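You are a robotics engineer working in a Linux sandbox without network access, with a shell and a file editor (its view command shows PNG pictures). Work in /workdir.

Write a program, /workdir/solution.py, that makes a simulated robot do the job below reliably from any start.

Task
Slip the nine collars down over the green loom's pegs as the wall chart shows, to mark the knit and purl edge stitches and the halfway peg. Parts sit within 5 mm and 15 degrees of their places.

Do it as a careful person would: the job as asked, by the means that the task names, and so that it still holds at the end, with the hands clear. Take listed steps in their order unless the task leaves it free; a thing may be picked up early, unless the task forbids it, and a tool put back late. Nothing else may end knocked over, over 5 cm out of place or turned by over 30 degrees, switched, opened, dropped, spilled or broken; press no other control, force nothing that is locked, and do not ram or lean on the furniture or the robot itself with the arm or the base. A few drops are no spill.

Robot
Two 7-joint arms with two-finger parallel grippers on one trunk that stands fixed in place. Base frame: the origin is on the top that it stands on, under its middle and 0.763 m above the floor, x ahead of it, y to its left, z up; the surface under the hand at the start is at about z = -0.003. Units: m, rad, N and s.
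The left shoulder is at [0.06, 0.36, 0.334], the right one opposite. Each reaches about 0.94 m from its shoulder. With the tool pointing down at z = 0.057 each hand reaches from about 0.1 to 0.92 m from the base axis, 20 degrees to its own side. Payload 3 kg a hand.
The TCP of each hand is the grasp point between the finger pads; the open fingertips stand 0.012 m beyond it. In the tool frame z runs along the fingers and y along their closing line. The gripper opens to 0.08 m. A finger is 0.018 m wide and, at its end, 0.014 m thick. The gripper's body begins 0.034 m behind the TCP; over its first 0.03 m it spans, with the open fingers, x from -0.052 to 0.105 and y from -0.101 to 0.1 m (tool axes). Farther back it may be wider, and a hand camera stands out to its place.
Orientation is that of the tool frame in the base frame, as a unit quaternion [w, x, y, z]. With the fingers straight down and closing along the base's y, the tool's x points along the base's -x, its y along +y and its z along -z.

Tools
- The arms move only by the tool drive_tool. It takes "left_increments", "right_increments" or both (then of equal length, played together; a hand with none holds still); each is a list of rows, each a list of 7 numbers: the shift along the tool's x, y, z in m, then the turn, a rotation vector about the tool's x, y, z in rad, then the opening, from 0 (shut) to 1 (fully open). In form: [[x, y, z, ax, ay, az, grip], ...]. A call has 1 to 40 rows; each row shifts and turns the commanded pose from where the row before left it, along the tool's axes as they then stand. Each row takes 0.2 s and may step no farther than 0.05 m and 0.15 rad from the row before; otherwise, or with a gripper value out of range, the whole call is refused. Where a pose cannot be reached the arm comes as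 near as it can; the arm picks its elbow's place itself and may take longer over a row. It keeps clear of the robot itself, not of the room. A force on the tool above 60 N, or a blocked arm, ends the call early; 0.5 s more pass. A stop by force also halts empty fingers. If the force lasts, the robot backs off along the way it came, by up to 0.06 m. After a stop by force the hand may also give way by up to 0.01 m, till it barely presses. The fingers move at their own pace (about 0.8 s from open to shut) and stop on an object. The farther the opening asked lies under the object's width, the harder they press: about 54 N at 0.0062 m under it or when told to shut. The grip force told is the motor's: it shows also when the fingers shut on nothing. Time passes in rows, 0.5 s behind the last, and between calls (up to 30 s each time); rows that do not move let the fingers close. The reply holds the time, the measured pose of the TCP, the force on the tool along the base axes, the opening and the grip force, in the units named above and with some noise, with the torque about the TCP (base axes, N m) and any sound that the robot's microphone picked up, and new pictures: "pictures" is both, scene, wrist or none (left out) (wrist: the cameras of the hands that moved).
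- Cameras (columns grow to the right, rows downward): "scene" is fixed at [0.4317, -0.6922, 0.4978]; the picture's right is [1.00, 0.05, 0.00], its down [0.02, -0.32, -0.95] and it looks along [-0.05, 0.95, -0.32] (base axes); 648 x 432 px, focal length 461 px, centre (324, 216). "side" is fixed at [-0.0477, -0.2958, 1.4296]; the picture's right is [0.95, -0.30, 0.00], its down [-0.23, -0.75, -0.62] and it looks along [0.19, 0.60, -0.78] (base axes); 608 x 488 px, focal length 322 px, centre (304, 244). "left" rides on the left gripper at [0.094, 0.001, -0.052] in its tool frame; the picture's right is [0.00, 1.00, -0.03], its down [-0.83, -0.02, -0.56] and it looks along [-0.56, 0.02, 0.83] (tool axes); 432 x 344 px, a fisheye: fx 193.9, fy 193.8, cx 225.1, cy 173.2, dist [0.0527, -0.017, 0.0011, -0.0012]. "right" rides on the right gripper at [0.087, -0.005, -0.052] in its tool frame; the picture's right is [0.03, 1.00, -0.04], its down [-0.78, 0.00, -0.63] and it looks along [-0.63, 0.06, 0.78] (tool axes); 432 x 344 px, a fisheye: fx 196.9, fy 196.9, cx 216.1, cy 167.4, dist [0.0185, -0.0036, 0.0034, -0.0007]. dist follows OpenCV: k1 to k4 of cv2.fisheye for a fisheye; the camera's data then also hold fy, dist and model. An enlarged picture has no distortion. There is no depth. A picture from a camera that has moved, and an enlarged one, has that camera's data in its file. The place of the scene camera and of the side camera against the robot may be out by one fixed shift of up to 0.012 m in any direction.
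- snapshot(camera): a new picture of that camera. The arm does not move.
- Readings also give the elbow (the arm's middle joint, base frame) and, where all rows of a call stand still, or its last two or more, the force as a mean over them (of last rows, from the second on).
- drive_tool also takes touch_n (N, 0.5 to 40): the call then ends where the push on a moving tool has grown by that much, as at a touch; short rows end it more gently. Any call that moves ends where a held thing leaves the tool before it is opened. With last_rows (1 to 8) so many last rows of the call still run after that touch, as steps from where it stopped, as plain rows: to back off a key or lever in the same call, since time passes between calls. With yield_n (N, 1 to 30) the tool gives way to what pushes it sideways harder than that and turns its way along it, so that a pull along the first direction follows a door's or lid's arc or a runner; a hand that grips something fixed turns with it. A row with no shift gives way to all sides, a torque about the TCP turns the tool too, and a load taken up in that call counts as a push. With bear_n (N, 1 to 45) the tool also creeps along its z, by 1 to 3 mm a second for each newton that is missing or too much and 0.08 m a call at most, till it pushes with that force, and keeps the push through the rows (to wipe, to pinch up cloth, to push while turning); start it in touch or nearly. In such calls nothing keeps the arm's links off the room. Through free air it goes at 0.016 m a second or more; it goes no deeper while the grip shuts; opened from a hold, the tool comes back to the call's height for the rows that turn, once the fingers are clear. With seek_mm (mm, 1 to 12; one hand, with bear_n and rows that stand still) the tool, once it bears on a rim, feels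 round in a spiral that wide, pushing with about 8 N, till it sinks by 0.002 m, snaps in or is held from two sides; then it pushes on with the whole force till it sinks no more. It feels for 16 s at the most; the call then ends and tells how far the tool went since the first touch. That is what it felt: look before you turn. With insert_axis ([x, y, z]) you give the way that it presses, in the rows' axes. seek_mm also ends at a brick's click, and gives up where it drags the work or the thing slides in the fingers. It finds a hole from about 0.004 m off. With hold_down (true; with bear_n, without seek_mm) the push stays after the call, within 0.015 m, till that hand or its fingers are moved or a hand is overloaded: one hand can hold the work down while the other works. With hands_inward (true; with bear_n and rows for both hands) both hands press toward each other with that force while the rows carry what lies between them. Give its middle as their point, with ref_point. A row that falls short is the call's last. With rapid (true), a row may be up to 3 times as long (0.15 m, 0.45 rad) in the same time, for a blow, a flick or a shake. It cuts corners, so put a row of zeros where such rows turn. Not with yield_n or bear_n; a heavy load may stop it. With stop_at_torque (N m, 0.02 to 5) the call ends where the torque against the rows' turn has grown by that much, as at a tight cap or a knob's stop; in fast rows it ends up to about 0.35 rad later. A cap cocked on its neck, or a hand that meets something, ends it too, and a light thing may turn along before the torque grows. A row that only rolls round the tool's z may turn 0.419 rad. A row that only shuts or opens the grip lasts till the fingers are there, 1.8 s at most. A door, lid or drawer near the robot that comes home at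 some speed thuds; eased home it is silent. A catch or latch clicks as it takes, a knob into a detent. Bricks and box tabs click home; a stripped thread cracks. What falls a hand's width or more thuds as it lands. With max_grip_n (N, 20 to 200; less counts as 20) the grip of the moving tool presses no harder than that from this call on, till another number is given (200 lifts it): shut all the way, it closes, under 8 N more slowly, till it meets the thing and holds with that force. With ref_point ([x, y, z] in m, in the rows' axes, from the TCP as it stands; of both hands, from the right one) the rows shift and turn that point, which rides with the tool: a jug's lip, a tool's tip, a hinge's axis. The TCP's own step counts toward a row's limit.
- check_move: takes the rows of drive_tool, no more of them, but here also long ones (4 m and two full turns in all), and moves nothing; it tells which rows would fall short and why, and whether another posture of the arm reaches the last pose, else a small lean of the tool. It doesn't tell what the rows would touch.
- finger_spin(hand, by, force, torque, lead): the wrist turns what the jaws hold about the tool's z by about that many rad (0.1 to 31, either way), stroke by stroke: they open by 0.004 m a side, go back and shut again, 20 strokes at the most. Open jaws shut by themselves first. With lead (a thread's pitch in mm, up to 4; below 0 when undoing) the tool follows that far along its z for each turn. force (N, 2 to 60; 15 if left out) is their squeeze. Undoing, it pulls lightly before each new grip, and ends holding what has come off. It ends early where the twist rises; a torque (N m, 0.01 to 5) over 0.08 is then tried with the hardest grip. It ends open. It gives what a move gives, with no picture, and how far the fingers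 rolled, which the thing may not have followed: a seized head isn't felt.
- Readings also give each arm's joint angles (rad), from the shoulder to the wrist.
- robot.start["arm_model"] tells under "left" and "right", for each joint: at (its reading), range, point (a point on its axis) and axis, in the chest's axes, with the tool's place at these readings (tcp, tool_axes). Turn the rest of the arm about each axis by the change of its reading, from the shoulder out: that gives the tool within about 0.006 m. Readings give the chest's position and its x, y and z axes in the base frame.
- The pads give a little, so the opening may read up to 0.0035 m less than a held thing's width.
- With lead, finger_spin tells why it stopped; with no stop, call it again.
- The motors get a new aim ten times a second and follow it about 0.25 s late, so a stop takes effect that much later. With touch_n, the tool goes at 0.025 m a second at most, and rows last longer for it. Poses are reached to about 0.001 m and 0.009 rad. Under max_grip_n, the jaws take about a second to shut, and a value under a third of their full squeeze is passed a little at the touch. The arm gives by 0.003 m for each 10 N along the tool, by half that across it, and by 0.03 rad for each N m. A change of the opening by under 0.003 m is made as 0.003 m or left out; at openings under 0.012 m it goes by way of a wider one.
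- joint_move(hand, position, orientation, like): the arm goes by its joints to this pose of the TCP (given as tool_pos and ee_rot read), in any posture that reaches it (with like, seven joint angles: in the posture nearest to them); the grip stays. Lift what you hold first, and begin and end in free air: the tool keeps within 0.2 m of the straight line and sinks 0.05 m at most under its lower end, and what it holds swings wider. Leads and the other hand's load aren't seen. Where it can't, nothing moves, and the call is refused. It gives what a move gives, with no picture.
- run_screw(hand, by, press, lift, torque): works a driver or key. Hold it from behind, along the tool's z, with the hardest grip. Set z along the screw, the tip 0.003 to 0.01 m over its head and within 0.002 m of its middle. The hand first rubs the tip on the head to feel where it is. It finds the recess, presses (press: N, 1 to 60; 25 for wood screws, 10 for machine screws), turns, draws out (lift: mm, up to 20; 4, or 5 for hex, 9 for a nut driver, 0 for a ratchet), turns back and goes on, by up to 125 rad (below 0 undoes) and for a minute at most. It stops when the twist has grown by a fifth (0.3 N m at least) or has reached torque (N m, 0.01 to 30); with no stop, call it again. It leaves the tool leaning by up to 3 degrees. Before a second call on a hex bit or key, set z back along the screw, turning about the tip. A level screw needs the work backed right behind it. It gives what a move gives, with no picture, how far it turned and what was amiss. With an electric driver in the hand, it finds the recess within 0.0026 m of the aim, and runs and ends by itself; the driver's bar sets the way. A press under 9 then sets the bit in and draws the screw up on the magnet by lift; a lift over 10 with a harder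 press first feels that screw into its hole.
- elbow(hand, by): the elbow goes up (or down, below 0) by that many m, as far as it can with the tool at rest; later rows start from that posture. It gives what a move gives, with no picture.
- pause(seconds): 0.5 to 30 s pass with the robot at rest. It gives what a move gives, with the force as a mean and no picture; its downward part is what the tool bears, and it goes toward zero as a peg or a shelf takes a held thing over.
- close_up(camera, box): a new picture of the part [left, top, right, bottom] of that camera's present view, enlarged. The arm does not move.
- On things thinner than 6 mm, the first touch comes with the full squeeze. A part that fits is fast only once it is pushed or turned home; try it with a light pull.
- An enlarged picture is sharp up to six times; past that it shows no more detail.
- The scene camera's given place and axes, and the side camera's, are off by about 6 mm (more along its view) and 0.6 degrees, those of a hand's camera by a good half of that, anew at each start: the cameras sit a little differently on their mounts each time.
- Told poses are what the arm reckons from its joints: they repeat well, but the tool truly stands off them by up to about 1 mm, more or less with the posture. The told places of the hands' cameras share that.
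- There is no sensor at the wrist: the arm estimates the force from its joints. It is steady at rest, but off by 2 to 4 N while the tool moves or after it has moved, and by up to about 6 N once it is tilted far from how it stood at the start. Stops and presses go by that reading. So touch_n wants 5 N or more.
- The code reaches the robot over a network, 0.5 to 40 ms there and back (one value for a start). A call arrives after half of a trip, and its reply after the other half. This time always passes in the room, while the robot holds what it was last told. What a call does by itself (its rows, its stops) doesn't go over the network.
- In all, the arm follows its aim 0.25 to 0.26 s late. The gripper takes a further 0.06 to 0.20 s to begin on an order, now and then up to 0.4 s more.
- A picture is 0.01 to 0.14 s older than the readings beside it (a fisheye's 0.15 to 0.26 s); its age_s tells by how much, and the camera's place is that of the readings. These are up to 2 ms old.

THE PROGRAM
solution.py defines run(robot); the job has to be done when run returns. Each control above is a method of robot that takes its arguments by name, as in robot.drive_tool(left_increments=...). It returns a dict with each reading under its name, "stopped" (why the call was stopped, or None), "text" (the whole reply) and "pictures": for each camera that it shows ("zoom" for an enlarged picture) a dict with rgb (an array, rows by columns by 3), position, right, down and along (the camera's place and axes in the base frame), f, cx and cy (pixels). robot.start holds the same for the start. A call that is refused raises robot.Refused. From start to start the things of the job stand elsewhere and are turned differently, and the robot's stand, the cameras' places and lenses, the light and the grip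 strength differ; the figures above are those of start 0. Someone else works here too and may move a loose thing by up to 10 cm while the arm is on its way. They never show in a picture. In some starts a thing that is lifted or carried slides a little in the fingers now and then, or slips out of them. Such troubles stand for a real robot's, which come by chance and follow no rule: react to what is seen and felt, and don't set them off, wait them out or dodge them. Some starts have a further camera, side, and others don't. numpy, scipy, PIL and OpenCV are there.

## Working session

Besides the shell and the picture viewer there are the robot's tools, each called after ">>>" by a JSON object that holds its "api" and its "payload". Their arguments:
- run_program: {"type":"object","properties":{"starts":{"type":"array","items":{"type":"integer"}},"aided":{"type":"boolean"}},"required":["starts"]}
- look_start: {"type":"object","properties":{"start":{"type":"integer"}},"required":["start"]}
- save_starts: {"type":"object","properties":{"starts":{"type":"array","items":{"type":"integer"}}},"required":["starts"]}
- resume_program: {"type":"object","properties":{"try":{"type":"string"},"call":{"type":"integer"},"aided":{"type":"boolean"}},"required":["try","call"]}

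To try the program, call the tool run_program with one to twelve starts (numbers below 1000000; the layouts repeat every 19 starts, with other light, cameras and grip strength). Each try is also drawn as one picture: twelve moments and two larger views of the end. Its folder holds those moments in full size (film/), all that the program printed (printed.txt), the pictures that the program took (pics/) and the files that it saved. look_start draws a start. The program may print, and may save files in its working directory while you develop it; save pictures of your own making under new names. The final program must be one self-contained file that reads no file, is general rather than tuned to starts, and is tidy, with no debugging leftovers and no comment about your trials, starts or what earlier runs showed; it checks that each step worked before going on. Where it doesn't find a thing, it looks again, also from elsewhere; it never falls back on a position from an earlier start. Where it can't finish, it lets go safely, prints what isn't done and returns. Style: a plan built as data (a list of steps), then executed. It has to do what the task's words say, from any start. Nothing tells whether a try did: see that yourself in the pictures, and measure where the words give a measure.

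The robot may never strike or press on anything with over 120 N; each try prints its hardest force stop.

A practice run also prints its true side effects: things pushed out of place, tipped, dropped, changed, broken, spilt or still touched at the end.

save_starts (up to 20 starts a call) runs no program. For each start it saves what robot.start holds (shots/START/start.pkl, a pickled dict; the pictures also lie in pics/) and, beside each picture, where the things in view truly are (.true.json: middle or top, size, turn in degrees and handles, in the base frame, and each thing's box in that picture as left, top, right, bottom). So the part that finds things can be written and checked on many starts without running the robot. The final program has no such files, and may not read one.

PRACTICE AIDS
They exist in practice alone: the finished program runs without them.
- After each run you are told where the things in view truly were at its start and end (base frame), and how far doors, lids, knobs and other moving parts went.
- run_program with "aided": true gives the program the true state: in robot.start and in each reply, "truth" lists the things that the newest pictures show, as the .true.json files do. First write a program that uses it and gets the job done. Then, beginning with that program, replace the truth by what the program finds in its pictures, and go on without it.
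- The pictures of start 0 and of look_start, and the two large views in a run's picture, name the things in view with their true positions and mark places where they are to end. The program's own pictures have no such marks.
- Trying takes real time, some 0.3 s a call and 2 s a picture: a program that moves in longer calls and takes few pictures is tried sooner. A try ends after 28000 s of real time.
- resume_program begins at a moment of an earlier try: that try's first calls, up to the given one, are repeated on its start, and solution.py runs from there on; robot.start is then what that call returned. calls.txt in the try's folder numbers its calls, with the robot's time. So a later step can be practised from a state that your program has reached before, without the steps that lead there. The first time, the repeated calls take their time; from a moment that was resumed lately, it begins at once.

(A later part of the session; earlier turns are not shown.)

```bash
cd /workdir && ls && wc -l src/*.py && cat src/p1*.py src/p2*.py
```

```text
dev
pics
runs
shots
solution.py
src
start0
summ.py
v
  257 src/p1_base.py
  233 src/p2_arm.py
  195 src/p3_loom.py
  170 src/p4_collars.py
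   55 src/p5_grasp.py
  448 src/p6_job.py
 1358 total
"""Slip nine collars over the pegs of the serpentine loom, as the wall chart shows."""
from contextlib import suppress
from dataclasses import dataclass, replace
from functools import cached_property
from itertools import islice, product

import cv2
import numpy as np
from scipy import ndimage, optimize
from scipy.spatial import KDTree
from scipy.spatial.transform import Rotation

MM = 0.001
UP = np.array([0.0, 0.0, 1.0])
GRAIN = 0.02 ** 2  # edge energy that counts as picture noise

# The wall chart: which peg gets which mark, counted from the arrow, and the marks' colours.
CHART = {1: "knit", 2: "purl", 3: "knit", 4: "purl",
         134: "knit", 135: "purl", 136: "knit", 137: "purl", 69: "halfway"}
COLOURS = {"knit": "purple", "purl": "white", "halfway": "orange"}

# Shapes at nominal size; the scale of the set is measured on the loom.
# RAIL holds peg places 0 to 68 about the loom's middle; places 69 to 137 lie opposite them.
# Place 0 bears the arrow instead of a peg.
RAIL = MM * np.array([
    (49.8, -51.8), (67.4, -53.6), (84.8, -54.2), (102.9, -53.3), (120.7, -51.2), (138.0, -48.1),
    (155.1, -43.4), (170.7, -37.4), (186.0, -31.0), (201.1, -22.9), (215.4, -13.8), (228.9, -3.5),
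    (241.0, 8.5), (251.3, 22.2), (259.2, 37.0), (264.3, 53.7), (264.4, 70.6), (259.8, 86.6),
    (251.6, 101.4), (239.6, 113.4), (225.2, 122.2), (208.4, 128.6), (191.9, 132.7), (175.1, 134.0),
    (159.3, 133.9), (142.3, 132.2), (125.0, 129.3), (108.9, 125.4), (92.4, 119.8), (76.5, 112.8),
    (61.4, 104.1), (47.9, 93.3), (34.7, 81.3), (22.7, 68.1), (12.0, 54.5), (3.6, 39.5),
    (-5.6, 22.8), (-12.6, 6.4), (-19.0, -10.6), (-27.1, -26.4), (-36.6, -41.4), (-47.5, -55.2),
    (-59.9, -68.0), (-73.4, -79.3), (-88.3, -88.6), (-104.5, -96.0), (-120.0, -101.1),
    (-137.3, -105.0), (-154.4, -107.7), (-171.2, -108.9), (-188.3, -107.6), (-204.4, -103.3),
    (-219.6, -96.0), (-231.5, -83.4), (-236.4, -68.3), (-233.8, -51.0), (-226.0, -36.2),
    (-215.2, -23.1), (-202.5, -12.0), (-188.2, -2.5), (-173.3, 5.6), (-156.9, 12.6), (-141.9, 18.3),
    (-124.5, 22.7), (-106.6, 25.5), (-88.9, 26.2), (-71.7, 26.2), (-53.8, 26.0), (-41.9, 37.1)])
PLACES = np.concatenate([RAIL, -RAIL])
HALF, COUNT = len(RAIL), len(PLACES)
HEAD_R, HEAD_Z, RAIL_Z = 2.5 * MM, 33.1 * MM, 11.5 * MM
COLLAR_R, MOUTH_R, COLLAR_H = 6 * MM, 3.8 * MM, 8 * MM
STAND_SIZE, STAND_Z, PIN_Z, PIN_R = np.array([164.3, 66.1]) * MM, 12.2 * MM, 22.7 * MM, 2.2 * MM
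PINS = 16 * MM * np.array([(along, 1 if along % 2 else -1) for along in range(-4, 5)])

# The fingers, in the tool frame.
FULL_GAP, TIP_Z, FINGER_HALF_WIDTH, FINGER_THICK = 80 * MM, 12.2 * MM, 9 * MM, 14.4 * MM
HAND_BALLS = MM * np.array([*((0, y, -50, 30) for y in range(-100, 101, 50)),  # x, y, z, radius
                            (110, 0, -50, 30), (0, 0, -280, 70)])
HAND_CORNERS = MM * np.array([(-9, 0, 12.2), (-54, 0, -39), (-18, 0, -37)])  # tip, box, body
PAD_EDGES = MM * np.array([
    [(8.75, 9.36, -4.5), (8.75, 9.36, 8.0)], [(7.0, 7.75, -5.9), (-7.0, 7.75, -5.9)],
    [(7.5, 2.0, 10.82), (7.5, 8.5, 10.95)], [(-8.75, 1.5, -5.2), (-8.75, 7.0, -5.36)]])

# The collars are soft: they are gripped by position, so that their holes stay open.
SQUEEZES = MM * np.array([1.55, 1.9, 1.7, 2.3])
PLAY, RELEASE_PLAY, TIP_LIFT = 4 * MM, 6 * MM, 1.5 * MM
RIGHTING_TILT = 0.84  # turns a collar that lay on its side far enough to fall on its face

TRIES, ROUNDS, PATIENCE = 4, 3, 40  # tries of an action, rounds through the plan, setbacks in all


class Failed(Exception):
    """A step did not work."""


class OutOfReach(Failed):
    """The arm in use cannot get to a place."""


class Slipped(Failed):
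    """The fingers felt their hold give way."""


# ---------------------------------------------------------------- geometry and pictures

def norm(v):
    return np.linalg.norm(v, axis=-1)


def unit(v):
    return v / (norm(v)[..., None] + 1e-12)


def heading(angle):
    return np.array([np.cos(angle), np.sin(angle), 0.0])


def at_height(point, z):
    return np.array([point[0], point[1], z])


def turn(vector):
    return Rotation.from_rotvec(vector).as_matrix()


def tool_axes(yaw, tilt=0.0):
    """Fingers down, the camera facing along yaw; tilt raises the camera's side."""
    return turn([0, 0, yaw]) @ turn([0, tilt, 0]) @ np.diag([-1.0, 1.0, -1.0])


def lattice(reach, step):
    """All offsets within +-reach along x, y and z."""
    axes = [step * np.arange(-round(r / step), round(r / step) + 1) for r in reach]
    return np.stack(np.meshgrid(*axes, indexing="ij"), -1)


class View:
    """A picture with its camera's place and axes, and the tool pose it was taken from."""

    def __init__(self, picture, place, axes, tcp=None, tool=None):
        self.picture, self.rgb = picture, np.asarray(picture["rgb"], np.uint8)
        self.place, self.axes, self.tcp, self.tool = place, axes, tcp, tool

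    def project(self, points):
        lens, v = self.picture, (points - self.place) @ self.axes.T
        if "dist" in lens:
            radius = norm(v[..., :2]) + 1e-12
            angle = np.arctan2(radius, v[..., 2])
            gain = angle * np.polyval([*lens["dist"][::-1], 1], angle ** 2) / radius
        else:
            gain = 1 / np.maximum(v[..., 2], 1e-4)
        focal = [lens["f"], lens.get("fy", lens["f"])]
        return v[..., :2] * gain[..., None] * focal + [lens["cx"] - 0.5, lens["cy"] - 0.5]

    def shows(self, points, margin=2):
        pixels = self.project(points)
        return ((pixels > margin) & (pixels < np.array(self.rgb.shape[1::-1]) - 1 - margin)).all(-1)

    @staticmethod
    def read(image, pixels):
        """The image's channels at these pixels."""
        where = np.moveaxis(pixels[..., ::-1], -1, 0)
        return np.stack([ndimage.map_coordinates(image[..., c], where, order=1, mode="nearest")
                         for c in range(image.shape[2])], -1)

    @cached_property
    def tone(self):
        return np.log(cv2.GaussianBlur(self.rgb.astype(np.float32), (0, 0), 1.0) + 15)

    def tones(self, points):
        return self.read(self.tone, self.project(points))

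    @cached_property
    def edges(self):
        """Per pixel: the colour edge's doubled direction (two channels) and its energy."""
        gx = cv2.Sobel(self.tone, -1, 1, 0, scale=1 / 8)
        gy = cv2.Sobel(self.tone, -1, 0, 1, scale=1 / 8)
        xx, yy, xy = (gx * gx).sum(-1), (gy * gy).sum(-1), (gx * gy).sum(-1)
        return np.dstack([xx - yy, 2 * xy, xx + yy])

    @cached_property
    def directions(self):
        """The doubled directions, of length near 1 where an edge stands out of the local noise."""
        energy = self.edges[..., 2]
        noise = ndimage.minimum_filter(cv2.blur(energy, (9, 9)), 41)
        return self.edges[..., :2] / (energy + np.clip(3 * noise, GRAIN / 16, GRAIN))[..., None]

    def trace(self, outline):
        """Pixels of an outline (points, tangents), its normals there, and these doubled."""
        points, tangents = outline
        pixels = self.project(points)
        tx, ty = unit(self.project(points + 1e-5 * tangents) - pixels).T
        return pixels, np.stack([-ty, tx], -1), np.stack([ty * ty - tx * tx, -2 * tx * ty], -1)

    def match(self, outline, shifts, slack=0):
        """How well the outline lies on edges (up to 1) when moved by each of these shifts."""
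        pixels, _, doubled = self.trace(outline)
        pixels = np.rint(np.clip(pixels, -300, 800)).astype(int)
        kernel = np.zeros((*np.ptp(pixels, axis=0)[::-1] + 1, 2), np.float32)
        np.add.at(kernel, tuple((pixels - pixels.min(0)).T[::-1]), doubled / len(pixels))
        middle = outline[0].mean(0)
        moves = self.project(middle + shifts) - self.project(middle)
        moves = np.rint(np.clip(moves, -200, 200)).astype(int)
        low, high = moves.reshape(-1, 2).min(0) - slack, moves.reshape(-1, 2).max(0) + slack
        window = cv2.warpAffine(self.directions, np.c_[np.eye(2), -pixels.min(0) - low],
                                (np.ptp(pixels, axis=0) + 1 + high - low).tolist())
        total = cv2.matchTemplate(window, kernel, cv2.TM_CCORR)
        total = 0.9 * ndimage.maximum_filter(total, 2 * slack + 1) + 0.1 * total
        return total[moves[..., 1] - low[1], moves[..., 0] - low[0]]


def agreement(views, outline):
    """The mean match of outline(view) where it is."""
    return float(np.mean([view.match(outline(view), np.zeros((1, 3))) for view in views]))


def best_shift(views, outline, reach, step):
    """The shift that lays outline(view) on the edges of all views, and its match."""
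    shifts = lattice(reach, step).reshape(-1, 3)
    match = np.mean([view.match(outline(view), shifts, 1) for view in views], 0)
    return shifts[match.argmax()], float(match.max())


def drift(view, outline, reach):
    """The shift across the line of sight that lays an outline on the edges, and its match."""
    shifts = lattice([*reach, 0], 0.1 * MM).reshape(-1, 3) @ view.axes
    match = view.match(outline, shifts)
    return shifts[match.argmax()], float(match.max())


def fit_outline(views, outline, guess, spread, searches=(5, 3, 2)):
    """Adjust the parameters of outline(view, x), known to +-spread, to the nearest edges."""
    guess, spread = np.asarray(guess, float), np.asarray(spread, float)
    change = np.zeros(len(guess))
    for search in searches:
        x, rows, misses, weights = guess + change * spread, [], [], []
        steps = np.linspace(-search, search, 31)
        for view in views:
            shape = outline(view, x)
            pixels, normals, doubled = view.trace(shape)
            edges = view.read(view.edges, pixels[:, None] + steps[:, None] * normals[:, None])
            energy = np.maximum((edges[..., :2] * doubled[:, None]).sum(-1), 1e-9)
            peak = steps[(np.sqrt(energy) * np.exp(-0.5 * (steps / search) ** 2)).argmax(1)]
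            energy *= abs(steps - peak[:, None]) <= 1.5
            strength = energy.max(1)
            crest = np.maximum(energy - 0.6 * strength[:, None], 0)
            misses.append(crest @ steps / crest.sum(1))
            weights.append(view.shows(shape[0]) * strength / (strength + GRAIN))
            rows.append(np.stack([
                ((view.project(outline(view, x + 1e-3 * dx)[0]) - pixels) * normals).sum(-1) / 1e-3
                for dx in np.diag(spread)], -1))
        rows, misses, weights = map(np.concatenate, (rows, misses, weights))
        step = np.zeros(len(guess))
        for width in search * np.array([1, 0.5, 0.3, 0.3]):
            weighted = rows.T * weights / (1 + ((misses - rows @ step) / width) ** 2)
            step = np.linalg.solve(weighted @ rows + np.eye(len(guess)), weighted @ misses - change)
        change += step
    return guess + change * spread


def pad_outline(side, gap):
    """The edges of one black finger pad, in the tool frame."""
    start, span = PAD_EDGES[:, 0], PAD_EDGES[:, 1] - PAD_EDGES[:, 0]
    points = start + np.linspace(0, 1, 12)[:, None, None] * span + [0, gap / 2, 0]
    return points.reshape(-1, 3) * [1, side, 1], np.tile(unit(span), (12, 1)) * [1, side, 1]


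def arc(centre, radius, first, second, angles):
    cos, sin = np.cos(angles)[:, None], np.sin(angles)[:, None]
    return centre + radius * (cos * first + sin * second), cos * second - sin * first


def joined(parts):
    return tuple(map(np.concatenate, zip(*parts)))


def peg_outline(view, head, scale, stem=True):
    """The silhouette of a peg's ball head and, if wanted, of its tapered stem."""
    sight = unit(head - view.place)
    across = unit(np.cross(sight, UP))
    parts = [arc(head, HEAD_R * scale, across, np.cross(across, sight),
                 np.linspace(-0.6, np.pi + 0.6, 18 if stem else 40))]
    if stem:
        depth = np.linspace(5, 17, 6)[:, None] * MM
        parts += [(head + scale * (side * (1.55 * MM + 0.025 * depth) * across - depth * UP),
                   np.tile(UP, (6, 1))) for side in (-1, 1)]
    return joined(parts)

# ---------------------------------------------------------------- arms

class Arm:
    """One arm with its gripper and hand camera."""

    def __init__(self, robot, name):
        self.robot, self.name, self.reading = robot, name, robot.start
        self.side, self.key = 1 if name == "left" else -1, name + "_increments"
        self.shoulder = np.add(robot.start["arm_model"][name]["point"][0],
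                               robot.start["chest position"])
        self.aim, self.aim_axes = self.tcp, self.axes  # the commanded pose, as far as it is known
        self.aim_doubt, self.aim_samples = MM, 1
        self.yaw = float(np.arctan2(-self.axes[1, 0], -self.axes[0, 0]))
        self.tilt, self.opening, self.resting = 0.0, FULL_GAP, True
        self.lens = robot.start["pictures"][name]
        self.told_place = (self.lens["position"] - self.tcp) @ self.axes
        self.told_axes = self.camera_axes(self.lens) @ self.axes
        self.eye_place, self.eye_axes, self.calibrated = self.told_place, self.told_axes, False

    @staticmethod
    def camera_axes(picture):
        return Rotation.from_matrix([picture[k] for k in ("right", "down", "along")]).as_matrix()

    @property
    def tcp(self):
        return np.array(self.reading[self.name + "_tool_pos"])

    @property
    def axes(self):
        return Rotation.from_quat(np.roll(self.reading[self.name + "_ee_rot"], -1)).as_matrix()

    @property
    def gap(self):
        return self.reading[self.name + "_finger_gap"]

    def bearing(self, point):
        return float(np.arctan2(point[1] - self.shoulder[1], point[0] - self.shoulder[0]))

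    def yaws(self, point, count):
        """The yaws that the wrist can take over this point."""
        return self.bearing(point) - 0.8 * self.side + np.linspace(-2.3, 2.3, count)

    def strain(self, point):
        """How far the point lies outside the ring in which the arm works at ease."""
        return max(abs(norm((point - self.shoulder)[:2]) - 0.54) - 0.2, 0.0)

    def allows(self, tcp, yaw, tilt=0.0):
        """Whether the hand can be there, clear of the mast and both arms' bases."""
        balls = tcp + HAND_BALLS[:, :3] @ tool_axes(yaw, tilt).T
        columns = np.array([np.zeros(2), self.shoulder[:2], self.shoulder[:2] * [1, -1]])
        room = norm(np.maximum(balls[:, None, :2] - columns, [0, -np.inf])) - [0.06, 0.095, 0.095]
        return self.strain(tcp) < 0.045 and (room > HAND_BALLS[:, 3:]).all()

    def can_take(self, poses):
        """Whether the arm can travel to the first of these poses and on through the others."""
        rows, _ = self.rows(self.route(*poses[0]) + poses[1:], pace=0.2, turn_pace=0.6)
        return "would fall short" not in self.robot.check_move(**{self.key: rows})["text"]

    def vantage(self, point, beyond, swing, tilt, sides):
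        """Poses with the TCP about so far beyond the point and so far to either side of it."""
        wanted = self.bearing(point) + swing
        options = sorted(product(lattice([0.1, 0.1, 0], 0.025).reshape(-1, 3), self.yaws(point, 24)),
                         key=lambda option: norm(option[0]) + 0.01 * abs(option[1] - wanted))
        options = ([(point + shift + beyond * heading(yaw) + side * heading(yaw + np.pi / 2), yaw, tilt)
                    for side in sides] for shift, yaw in options)
        allowed = (poses for poses in options if all(self.allows(*pose) for pose in poses))
        for poses in islice(allowed, 0, 60, 3):
            poses.sort(key=lambda pose: norm(pose[0] - self.aim))
            if self.can_take(poses):
                return poses
        raise OutOfReach("a place to look at is out of reach")

    def route(self, tcp, yaw, tilt):
        """Waypoints to a pose that turn the hand only well in front of the robot."""
        ends = [(self.aim, self.yaw, self.tilt), (np.array(tcp), yaw, tilt)]
        if abs(yaw - self.yaw) < 0.3 and norm(tcp - self.aim) < 0.1:
            return ends[1:]
        return [(np.maximum(place, [0.26, -1, -1]), *angles)
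                for place, *angles in ends if place[0] < 0.26] + ends[1:]

    def rows(self, waypoints, pace, turn_pace=0.11):
        """Rows of drive_tool through waypoints (tcp, yaw, tilt) from the commanded pose."""
        rows, place, axes = [], self.aim, self.aim_axes
        start = np.array([*self.aim, self.yaw, self.tilt])
        for tcp, yaw, tilt in waypoints:
            end = np.array([*tcp, yaw, tilt])
            count = int(max(norm((end - start)[:3]) / pace, norm((end - start)[3:]) / turn_pace)) + 1
            for pose in np.linspace(start, end, count + 1)[1:]:
                spin = Rotation.from_matrix(axes.T @ tool_axes(*pose[3:])).as_rotvec()
                spin *= min(1.0, 1.3 * turn_pace / (norm(spin) + 1e-12))
                rows.append(np.r_[(pose[:3] - place) @ axes, spin, self.opening / FULL_GAP].tolist())
                place, axes = pose[:3], axes @ turn(spin)
            start = end
        return rows, axes

    def follow(self, waypoints, pace=0.03, **options):
        """Drive through the waypoints; returns the failure that stopped the arm, or None."""
        rows, axes = self.rows(waypoints, pace)
        begun = self.yaw
        for first in range(0, len(rows), 40):
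            self.reading = self.robot.drive_tool(**{self.key: rows[first:first + 40]}, **options)
            if self.reading["stopped"]:
                break
        self.aim_doubt = np.hypot(self.aim_doubt, 0.005 * norm(waypoints[-1][0] - self.aim))
        self.aim, self.yaw, self.tilt = waypoints[-1]
        self.aim_axes, self.resting = axes, False
        askew = Rotation.from_matrix(axes.T @ self.axes).magnitude()
        if self.reading["stopped"] or norm(self.tcp - self.aim) > 5 * MM or askew > 0.05:
            stopped = self.reading["stopped"] or "the arm fell short"
            self.take_aim_from_reading((begun + self.yaw) / 2)
            return (Slipped if "left the tool" in stopped else Failed)(stopped)
        return None

    def take_aim_from_reading(self, rough_yaw):
        self.aim, self.aim_axes, self.aim_doubt, self.aim_samples = self.tcp, self.axes, 5 * MM, 0
        yaw = np.arctan2(-self.axes[0, 1], self.axes[1, 1])
        self.yaw = rough_yaw + (yaw - rough_yaw + np.pi) % (2 * np.pi) - np.pi
        self.tilt = float(np.arcsin(self.axes[2, 0]))

    def go(self, waypoints, pace=0.03):
        stopped = self.follow(waypoints, pace)
        if stopped:
            raise stopped

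    def rise(self, z):
        if self.aim[2] < z - 2 * MM:
            self.go([(at_height(self.aim, z), self.yaw, self.tilt)], 0.012)

    def travel(self, tcp, yaw, tilt=0.0):
        self.go(self.route(tcp, yaw, tilt))

    def lower(self, tcp, pace=2 * MM):
        """Feel down to a place from right above it; returns how far above it the tool stopped."""
        self.rest()
        for _ in range(TRIES):
            way = [(place, self.yaw, self.tilt) for place in (at_height(tcp, self.aim[2]), tcp)]
            stopped = self.follow(way, pace, touch_n=8)
            self.rest()
            if not isinstance(stopped, Slipped):
                break
        return self.tcp[2] - tcp[2]

    def rest(self):
        """Let the arm settle, and learn from the reading where it is commanded to be."""
        if not self.resting:
            self.reading, self.resting = self.robot.pause(seconds=0.6), True
            trust = 1 / (1 + (0.5 * MM / self.aim_doubt) ** 2)
            self.aim = self.aim + trust * (self.tcp - self.aim)
            self.aim_doubt *= np.sqrt(1 - trust)
            self.aim_samples = min(self.aim_samples + 1, 6)
            askew = Rotation.from_matrix(self.aim_axes.T @ self.axes).as_rotvec()
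            self.aim_axes = self.aim_axes @ turn(askew / self.aim_samples)

    def grip(self, opening):
        """Move the fingers; True once they are there and, if they shut, press on something."""
        shutting, self.opening = opening < self.opening, opening
        self.reading = self.robot.drive_tool(**{self.key: [[0.0] * 6 + [opening / FULL_GAP]] * 3})
        if self.reading["stopped"]:
            self.take_aim_from_reading(self.yaw)
        return self.settles(pressing=shutting)

    def settles(self, pressing):
        """Wait for the fingers to reach their opening and, if asked, to press steadily there."""
        gaps = []
        for _ in range(10):
            felt = self.reading[self.name + "_gripper_force"] > 0.45
            there = abs(self.gap - self.opening) < 1.5 * MM and (felt or not pressing)
            gaps = gaps[-2:] + [self.gap] if there else []
            if len(gaps) >= (3 if pressing else 1) and np.ptp(gaps) < 0.25 * MM:
                return True
            self.reading = self.robot.pause(seconds=0.7)
        return False

    def view_of(self, picture):
        tool = self.camera_axes(picture).T @ self.told_axes
        tcp = picture["position"] - tool @ self.told_place
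        return View(picture, tcp + tool @ self.eye_place, self.eye_axes @ tool.T, tcp, tool)

    def snapshot(self):
        self.rest()
        return self.view_of(self.robot.snapshot(camera=self.name)["pictures"][self.name])

    def look(self, point, radius):
        """An enlarged view of what lies within radius of the point."""
        self.rest()
        camera = View(self.lens, self.tcp + self.axes @ self.eye_place, self.eye_axes @ self.axes.T)
        half = int(np.clip(self.lens["f"] * np.arctan2(radius, norm(point - camera.place)), 24, 150))
        middle = np.clip(camera.project(point), half, np.array(camera.rgb.shape[1::-1]) - half)
        box = [int(v) for v in (*(middle - half), *(middle + half))]
        return self.view_of(self.robot.close_up(camera=self.name, box=box)["pictures"]["zoom"])

    def look_at_hold(self, held):
        return self.look(self.tcp + self.axes @ held.centre, 0.03)

    def look_from(self, poses, point, radius):
        for pose in poses:
            self.travel(*pose)
            yield self.look(point, radius)

    def look_down(self, point, swing):
        """A view of about a hand's length around the point, from right above it."""
        poses = self.vantage(point + 0.125 * UP, 0.074, swing, tilt=0.3, sides=[0])
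        return next(self.look_from(poses, point, 0.105))

    def look_twice(self, point, radius, swing):
        """Two close views of the point from places side by side."""
        poses = self.vantage(point + 0.065 * UP, 0.04, swing, tilt=0.0, sides=[-0.028, 0.028])
        return list(self.look_from(poses, point, radius))

    def calibrate(self):
        """Correct the camera's mounting by where it sees the open finger pads."""
        pads = [pad_outline(side, FULL_GAP - 0.1 * MM) for side in (1, -1)]
        pictures = [self.look(self.tcp + self.axes @ pad[0].mean(0), 21 * MM).picture for pad in pads]
        place, axes, match = fit_mounting(pictures, pads, self.told_place, self.told_axes)
        if match < 0.6:
            raise Failed(f"the {self.name} camera does not make out its fingers")
        self.eye_place, self.eye_axes, self.calibrated = place, axes, True


def fit_mounting(pictures, pads, place, axes):
    """The camera's place and axes in the tool frame that explain pictures of the two pads."""
    views = {View(picture, place, axes): pad for picture, pad in zip(pictures, pads)}

    def outline(view, x):
        points, tangents = views[view]
        return points @ turn(x[3:]).T + x[:3], tangents

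    shift, _ = best_shift(views, views.get, [15 * MM, 9 * MM, 15 * MM], 0.3 * MM)
    x = fit_outline(views, outline, [*shift, 0, 0, 0], [2 * MM] * 3 + [0.003] * 3)
    match = min(agreement([view], lambda v: outline(v, x)) for view in views)
    return (place - x[:3]) @ turn(x[3:]), axes @ turn(x[3:]), match
```

```bash
cd /workdir && cat src/p3*.py
```

```text
# ---------------------------------------------------------------- the loom and the stand

@dataclass
class Placing:
    """Where a flat shape lies, how it is turned and how large it is."""
    centre: np.ndarray
    yaw: float
    scale: float

    def points(self, shape):
        return self.centre + self.scale * shape @ turn([0, 0, self.yaw])[:, :2].T


class Loom(Placing):
    """The loom; its centre is at the height of the peg heads."""

    @property
    def heads(self):
        return self.points(PLACES)

    @property
    def table_z(self):
        return self.centre[2] - HEAD_Z * self.scale

    def seat(self, peg):
        """The middle of a collar that is right down on this peg."""
        return self.heads[peg] + (RAIL_Z + COLLAR_H / 2 - HEAD_Z) * self.scale * UP

    def fitted(self, measured, rescale):
        """The loom that lies best on the measured heads {place: point}."""
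        seen = np.array(list(measured.values()))
        model, flat = PLACES[list(measured)] @ [1, 1j], seen[:, :2] @ [1, 1j]
        spread = model - model.mean()
        gain = np.vdot(spread, flat) / np.vdot(spread, spread)
        gain = gain if rescale else gain / abs(gain) * self.scale
        centre = flat.mean() - gain * model.mean()
        return Loom(np.array([centre.real, centre.imag, np.median(seen[:, 2])]),
                    float(np.angle(gain)), float(abs(gain)))

    def around(self, point, reach):
        return [int(i) for i in np.flatnonzero(norm((self.heads - point)[:, :2]) < reach)]


class Stand(Placing):
    """The collar stand; its centre is on its top."""

    @property
    def pins(self):
        return self.points(PINS) + (PIN_Z - STAND_Z) * self.scale * UP

    @property
    def top(self):
        grid = np.meshgrid(np.linspace(-0.5, 0.5, 56), np.linspace(-0.5, 0.5, 23))
        return self.points(STAND_SIZE * np.stack(grid, -1).reshape(-1, 2))

    def covers(self, point):
        offset = (point - self.centre) @ turn([0, 0, self.yaw])
        return (abs(offset[:2]) < self.scale * STAND_SIZE / 2 + MM).all()

    def outline(self):
        corners = self.points(STAND_SIZE / 2 * [(1, 1), (-1, 1), (-1, -1), (1, -1)])
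        return joined([(np.linspace(a, b, count), np.tile(unit(b - a), (count, 1)))
                       for a, b, count in zip(corners, np.roll(corners, -1, 0), (50, 25) * 2)])

    def pin_outline(self):
        return joined([arc(pin, 0.85 * PIN_R * self.scale, *np.eye(3)[:2], np.arange(12) * np.pi / 6)
                       for pin in self.pins])

    def refined(self, views):
        """The stand laid on its edges in closer views and turned so that its pins match, or None."""
        def stand(x):
            return Stand(at_height(x, self.centre[2]), x[2], self.scale)

        def match(candidate):
            return agreement(views, lambda view: candidate.pin_outline())

        x = fit_outline(views, lambda view, x: stand(x).outline(), [*self.centre[:2], self.yaw],
                        [4 * MM, 4 * MM, 0.05], (15, 8, 3))
        best = max(stand(x), stand(x + [0, 0, np.pi]), key=match)
        return best if match(best) > 0.25 else None

    def tracked(self, views, place):
        """The stand shifted to where close views of a place show its edges and pins."""
        points, tangents = joined([self.outline(), self.pin_outline()])
        near = norm(points - place) < 0.033
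        if near.sum() < 30:
            return self
        shift, match = best_shift(views, lambda view: (points[near], tangents[near]),
                                  [6 * MM, 6 * MM, 1.2 * MM], 0.4 * MM)
        return replace(self, centre=self.centre + shift * [1, 1, 0]) if match > 0.5 else self


class Ground:
    """A wide view laid flat on a level plane."""
    STEP = 2.5 * MM

    def __init__(self, view, z):
        self.points = at_height(view.place, z) + lattice([0.4, 0.55, 0], self.STEP)[:, :, 0]
        sight = (self.points - view.place) @ view.tool
        self.seen = view.shows(self.points) & (-sight[..., 0] < 2 * sight[..., 2])
        tone = view.tones(self.points)
        self.red, self.green, self.blue = np.moveaxis(tone - np.median(tone[self.seen], 0), -1, 0)

    @cached_property
    def room(self):
        """Per cell: how far the bare table top extends around it."""
        tint = cv2.blur(np.hypot(self.red - self.green, self.blue - self.green), (3, 3))
        bare = (tint < 0.25) & (ndimage.gaussian_gradient_magnitude(self.green, 1) < 0.05)
        return ndimage.distance_transform_edt(bare & self.seen) * self.STEP

    def read(self, image, points):
        cells = np.moveaxis((points - self.points[0, 0])[..., :2] / self.STEP, -1, 0)
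        return ndimage.map_coordinates(image, cells, order=1)

    def locate(self, mask, shape, weights, scales):
        """Centre, yaw and scale at which weighted points cover the mask best, and how well."""
        wide, fine = (cv2.GaussianBlur(np.float32(mask & self.seen), (0, 0), s) for s in (3, 1.5))
        half, guesses = int(1.2 * norm(shape).max() / self.STEP), []
        for yaw in np.radians(np.arange(-180, 0, 3)):
            for scale in scales:
                cells = Placing(np.zeros(3), yaw, scale / self.STEP).points(shape)[:, :2]
                kernel = np.zeros((2 * half + 1, 2 * half + 1), np.float32)
                np.add.at(kernel, tuple(np.rint(cells + half).astype(int).T), weights)
                cover = cv2.filter2D(wide, -1, kernel, borderType=cv2.BORDER_CONSTANT)
                centre = self.points.reshape(-1, 3)[cover.argmax()]
                guesses.append((cover.max(), [*centre[:2], yaw, scale]))
        x = np.array(max(guesses)[1])
        for image in (wide, fine):
            best = optimize.minimize(
                lambda x: -weights @ self.read(image, Placing(at_height(x, 0), *x[2:]).points(shape)),
                x, method="Nelder-Mead",
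                options={"initial_simplex": np.vstack([x, x + np.diag([0.004, 0.004, 0.02, 0.02])])})
            x = best.x
        return x[:2], x[2], x[3], -best.fun


def find_loom(view, table_z):
    """The rough place of the green loom in a wide view from above, or None."""
    ground = Ground(view, table_z + RAIL_Z)
    green = (ground.green - ground.blue > 0.35) & (ground.green - ground.red > -0.08)
    centre, yaw, scale, cover = ground.locate(green, PLACES, np.ones(COUNT) / COUNT, (0.92, 1, 1.08))
    if cover < 0.55 or not 0.8 < scale < 1.2:
        return None
    return Loom(at_height(centre, table_z + HEAD_Z * scale), yaw, scale)


def find_stand(view, loom):
    """The rough place of the brown stand near the loom in a wide view from above, or None."""
    scale, z = loom.scale, loom.table_z + STAND_Z * loom.scale
    ground = Ground(view, z)
    brown = (ground.red - ground.green > 0.08) & (ground.red - ground.blue > 0.12)
    brown &= (ground.green < -0.15) & (ground.points[..., 0] > 0)
    brown &= norm(ground.points - loom.centre) < 0.42
    shape = lattice([*STAND_SIZE / 2 + 12 * MM, 0], 3 * MM).reshape(-1, 3)[:, :2]
    inside = (abs(shape) < STAND_SIZE / 2).all(1)
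    weights = inside / inside.sum() - ~inside / (~inside).sum()
    centre, yaw, _, cover = ground.locate(brown, shape, weights, [scale])
    return Stand(at_height(centre, z), yaw, scale) if cover > 0.45 else None


def peg_near(views, head, scale):
    """The shift to the likeliest peg right by this head, and its match."""
    return best_shift(views, lambda view: peg_outline(view, head, scale),
                      [1.8 * MM, 1.8 * MM, 1.2 * MM], 0.3 * MM)


def places_at(end):
    """The places on both sides of the tip peg that comes before this end place."""
    return [(end + i) % COUNT for i in range(-6, 6)]


def measure_pegs(views, loom, end, reach):
    """The heads {place: point} that all views show at one end, within reach of the loom's.

    The rails' pegs look alike when counted one off; the tip peg settles which is which.
    """
    heads, scale, places = loom.heads, loom.scale, places_at(end)
    shifts = lattice(reach, 1 * MM).reshape(-1, 3)
    weights, match = {end: 0, (end - 1) % COUNT: 3}, 0
    for view, place in product(views, places):
        slack = round(0.8 * MM * view.picture["f"] / norm(heads[place] - view.place))
        outline = peg_outline(view, heads[place], scale)
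        match = match + weights.get(place, 1) * view.match(outline, shifts, slack)
    heads, measured = heads + shifts[match.argmax()], {}
    for place in places:
        shift, match = peg_near(views, heads[place], scale)
        head = fit_outline(views, lambda view, x: peg_outline(view, x, scale, stem=False),
                           heads[place] + shift, [1 * MM] * 3, (3, 2))
        worst = min(agreement([view], lambda v: peg_outline(v, head, scale)) for view in views)
        if match > 0.5 and worst > 0.3:
            measured[place] = head
    return measured if peg_near(views, heads[end - 1], scale)[1] > 0.35 else {}
```

```bash
cd /workdir && cat src/p4*.py src/p5*.py
```

```text
# ---------------------------------------------------------------- the collars

CIRCLE = np.arange(24) * np.pi / 12
SIDE_ON = 1.15  # from this slant on, a collar's hole no longer shows
POSES = [UP, *(heading(a) for a in np.arange(10) * np.pi / 10),
         *(unit(heading(a) + UP) for a in np.arange(10) * np.pi / 5)]


@dataclass(eq=False)
class Collar:
    """A collar's pose, with its colour and its outline's match once it has been measured."""
    centre: np.ndarray
    axis: np.ndarray
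    scale: float
    colour: str = None
    match: float = 0.0

    @property
    def upright(self):
        return abs(self.axis[2]) > np.cos(0.3)

    @property
    def half_height(self):
        cos = min(abs(self.axis[2]), 1.0)
        return self.scale * (COLLAR_H / 2 * cos + COLLAR_R * np.sqrt(1 - cos ** 2))

    def overlaps(self, other):
        return norm((other.centre - self.centre)[:2]) < 7.5 * MM

    def resting_at(self, view, z):
        """The collar moved along the line of sight till it rests on a surface of this height."""
        sight = self.centre - view.place
        return replace(self, centre=view.place + sight * (z + self.half_height - view.place[2]) / sight[2])

    def facing(self, view):
        """Its axis and its radius toward the camera, the direction across, and the view's slant."""
        eye = unit(view.place - self.centre)
        axis = self.axis if self.axis @ eye > 0 else -self.axis
        near = unit(eye - (eye @ axis) * axis)
        return axis, near, np.cross(axis, near), np.arccos(min(eye @ axis, 1.0))

    def outline(self, view, slant=None):
        """Its silhouette and, unless the slant is side-on, its near face with the hole."""
        axis, near, across, own_slant = self.facing(view)
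        slant = own_slant if slant is None else slant
        radius, half = COLLAR_R * self.scale, COLLAR_H * self.scale / 2 * axis
        front = np.linspace(-1.35, 1.35, 14)
        parts = [arc(self.centre + half, radius, -near, across, front),
                 arc(self.centre - half, radius, near, across, front)]
        along = np.linspace(-0.8, 0.8, 9 if slant > 0.6 else 3)[:, None] * half
        parts += [(self.centre + side * radius * across + along, np.tile(axis, (len(along), 1)))
                  for side in (-1, 1)]
        if slant < SIDE_ON:
            parts += [arc(self.centre + half, radius, near, across, front[1::2]),
                      arc(self.centre + half, MOUTH_R * self.scale, near, across, CIRCLE)]
        return joined(parts)

    def surface(self, view):
        """Points on its near face, or on its side where that shows more."""
        axis, near, across, slant = self.facing(view)
        half = COLLAR_H * self.scale / 2 * axis
        if slant < 0.8:
            return arc(self.centre + half, 0.84 * COLLAR_R * self.scale, near, across, CIRCLE)[0]
        return joined([arc(self.centre + part * half, COLLAR_R * self.scale, near, across,
                           np.linspace(-0.7, 0.7, 8)) for part in (-0.6, 0, 0.6)])[0]

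    def tint(self, views, enough=0.5):
        """The colour of its surface in these views, if enough of it has that of a collar."""
        tones = np.concatenate([view.tones(self.surface(view)) for view in views])
        red, blue = tones[:, 0] - tones[:, 1], tones[:, 2] - tones[:, 1]
        if np.mean((blue > 0.25) & (blue > red) & (red > 0)) > enough:
            return "purple"
        if np.mean((red > 0.35) & (red - blue > 0.7)) > enough:
            return "orange"
        return "white" if np.mean((abs(red) < 0.22) & (abs(blue + 0.11) < 0.29)) > 0.5 else None

    def support(self, view):
        """How well its outline lies on edges; its weakest side, or its hole, counts half."""
        pixels, _, doubled = view.trace(self.outline(view))
        hits = (view.read(view.directions, pixels) * doubled).sum(-1)
        bearings = unit(pixels - view.project(self.centre))
        sides = np.exp(6 * bearings @ bearings.T)
        weakest = (sides @ hits / sides.sum(1)).min()
        if self.facing(view)[3] < SIDE_ON:
            weakest = min(weakest, hits[-len(CIRCLE):].mean())
        return (hits.mean() + weakest) / 2

    def refined(self, views):
        """The collar laid on the nearest edges; its height changes only if several views tell it."""
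        _, near, across, _ = self.facing(views[0])

        def collar(x):
            return Collar(self.centre + x[:3], unit(self.axis + x[3] * near + x[4] * across),
                          self.scale)

        rise, searches = (MM, (6, 4, 2)) if len(views) > 1 else (0.1 * MM, (4, 3, 2))
        slants = {view: self.facing(view)[3] for view in views}
        found = collar(fit_outline(views, lambda view, x: collar(x).outline(view, slants[view]),
                                   np.zeros(5), [MM, MM, rise, 0.1, 0.1], searches))
        return replace(found, colour=found.tint(views),
                       match=float(np.mean([found.support(view) for view in views])))


def likeliest(views, guesses):
    """The collar that fits the views best, from one rough guess for each of POSES."""
    others = sorted(guesses[1:], key=lambda guess: -guess.match)[:2]
    upright, *others = (guess.refined(views) for guess in [guesses[0], *others])
    other = max(others, key=lambda collar: collar.match)
    return other if other.match > upright.match + 0.1 else upright


def find_collars(view, centre, scale):
    """The collars that a view from above shows on the level around centre."""
    shifts, peaks, found = lattice([20 * MM, 20 * MM, 0], 0.4 * MM)[:, :, 0], [], []
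    for middle in centre + lattice([0.08, 0.08, 0], 0.04).reshape(-1, 3):
        match = np.max([view.match(Collar(middle, axis, scale).outline(view), shifts)
                        for axis in POSES], 0) * view.shows(middle + shifts, 12)
        best = (match > 0.45) & (match == ndimage.maximum_filter(match, 15))
        peaks += zip(match[best], middle + shifts[best])
    for _, place in sorted(peaks, key=lambda peak: -peak[0])[:40]:
        if all(norm(place - other.centre) > 7 * MM for other in found):
            collar = measure_collar([view], place, [2.5 * MM, 2.5 * MM, 0], scale)
            if collar:
                found.append(collar)
    return found


def measure_collar(views, place, reach, scale):
    """The collar that the views show within reach of the place, or None."""
    guesses = []
    for axis in POSES:
        shift, match = best_shift(views, Collar(place, axis, scale).outline, reach, 0.5 * MM)
        guesses.append(Collar(place + shift, axis, scale, match=match))
    collar = likeliest(views, guesses)
    return collar if collar.colour and collar.match > 0.33 else None


def colour_on(views, seat, scale):
    """The colour of the collar that is down at this seat on a peg, or None."""
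    shift, match = best_shift(views, Collar(seat + MM * UP, UP, scale).outline,
                              [1.6 * MM, 1.6 * MM, 3.2 * MM], 0.4 * MM)
    collar = Collar(seat + MM * UP + shift, UP, scale).refined(views)
    off = collar.centre - seat
    down = match > 0.4 and norm(off[:2]) < 3 * MM and off[2] < 6 * MM
    return collar.tint(views, enough=0.3) if down else None


def measure_hold(view, held, gap):
    """How far a collar held upright has shifted and leans in the fingers, and the match."""
    centre, closing, found = view.tcp + view.tool @ held.centre, view.tool[:, 1], []
    scale = 0.96 * held.scale  # its rounded edges shorten the silhouette
    flattening = 1 - min((gap + 0.5 * MM) / (2 * COLLAR_R * scale), 1)
    for lean in np.linspace(-0.6, 0.6, 13):
        axis = view.tool @ [np.sin(lean), 0, np.cos(lean)]
        points, tangents = Collar(centre, axis, scale).outline(view, SIDE_ON)
        aside = (points - centre) @ closing
        points -= flattening * aside[:, None] * closing
        free = abs(aside) < 0.85 * COLLAR_R * scale
        shift, match = drift(view, (points[free], tangents[free]), [0.6 * MM, 5 * MM])
        found.append((shift, lean, match))
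    return max(found, key=lambda fit: fit[2] - 0.2 * abs(fit[1]))


def hangs_on_pad(view, held, gap):
    """Whether a collar that was held upright has gone along with one of the opened fingers."""
    aside = np.array([0, gap / 2 - COLLAR_R * held.scale, 0])
    fits = (measure_hold(view, replace(held, centre=held.centre + side * aside), gap) for side in (1, -1))
    return any(match > 0.72 and norm(shift) < 2.5 * MM for shift, _, match in fits)


# ---------------------------------------------------------------- room for the fingers

@dataclass
class Grasp:
    """A pose of the upright tool around a collar of this width."""
    tcp: np.ndarray
    yaw: float
    width: float
    merit: float


def posts(tops, radius):
    """Obstacles as upright posts: rows of x, y, the top's z and the radius."""
    return np.c_[np.reshape(tops, (-1, 3)), np.full(len(tops), radius)]


def clearance(obstacles, tcp, yaw, width):
    """The least room between the obstacles and the fingers as they close on a width."""
    x, y, z = ((obstacles[:, :3] - tcp) @ tool_axes(yaw)).T
    inner = (width - SQUEEZES[0]) / 2
    outer = (width + PLAY) / 2 + FINGER_THICK + 0.5 * np.maximum(-z - 5 * MM, 0)
    beyond = np.stack([abs(x) - FINGER_HALF_WIDTH, np.maximum(inner - abs(y), abs(y) - outer)], -1)
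    distance = norm(np.maximum(beyond, 0)) + np.minimum(beyond.max(-1), 0)
    return np.min(distance - obstacles[:, 3], initial=4 * MM)


def plan_grasp(arm, collar, obstacles, offsets, wanted_yaw, avoided_yaws=()):
    """The roomiest grasp with the collar at one of these offsets along the tool's x, or None.

    Earlier offsets are preferred. A collar that is not upright is gripped across its axis or,
    failing that, by its faces.
    """
    foot = collar.centre[2] - collar.half_height
    z = max(foot + TIP_LIFT, collar.centre[2] - 2.5 * MM) + TIP_Z
    distance = norm(obstacles[:, :2] - collar.centre[:2])
    obstacles = obstacles[(3.5 * MM < distance) & (distance < 0.05) & (obstacles[:, 2] > foot + 4 * MM)]
    ways = [(yaw, 2 * COLLAR_R, 0.0) for yaw in arm.yaws(collar.centre, 93)]
    if not collar.upright:
        along = np.arctan2(collar.axis[1], collar.axis[0])
        turns = [(along + i * np.pi / 2, *((COLLAR_H, 4.5 * MM) if i % 2 else (2 * COLLAR_R, 0.0)))
                 for i in range(-6, 7, 1 if abs(collar.axis[2]) < 0.3 else 2)]
        ways = [way for way in turns if ways[0][0] <= way[0] <= ways[-1][0]]
    grasps = []
    for yaw, width, cost in ways:
        cost += 0.15 * MM * abs(yaw - wanted_yaw)
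        cost += 2 * MM * sum(abs(np.sin(yaw - avoided)) < 0.25 for avoided in avoided_yaws)
        for offset in offsets:
            tcp = at_height(collar.centre + offset * heading(yaw), z)
            if arm.allows(tcp, yaw):
                room = clearance(obstacles, tcp, yaw, width * collar.scale)
                grasps.append(Grasp(tcp, yaw, width * collar.scale,
                                    room - cost - 0.4 * abs(offset - offsets[0])))
    return max(grasps, key=lambda grasp: grasp.merit, default=None)
```

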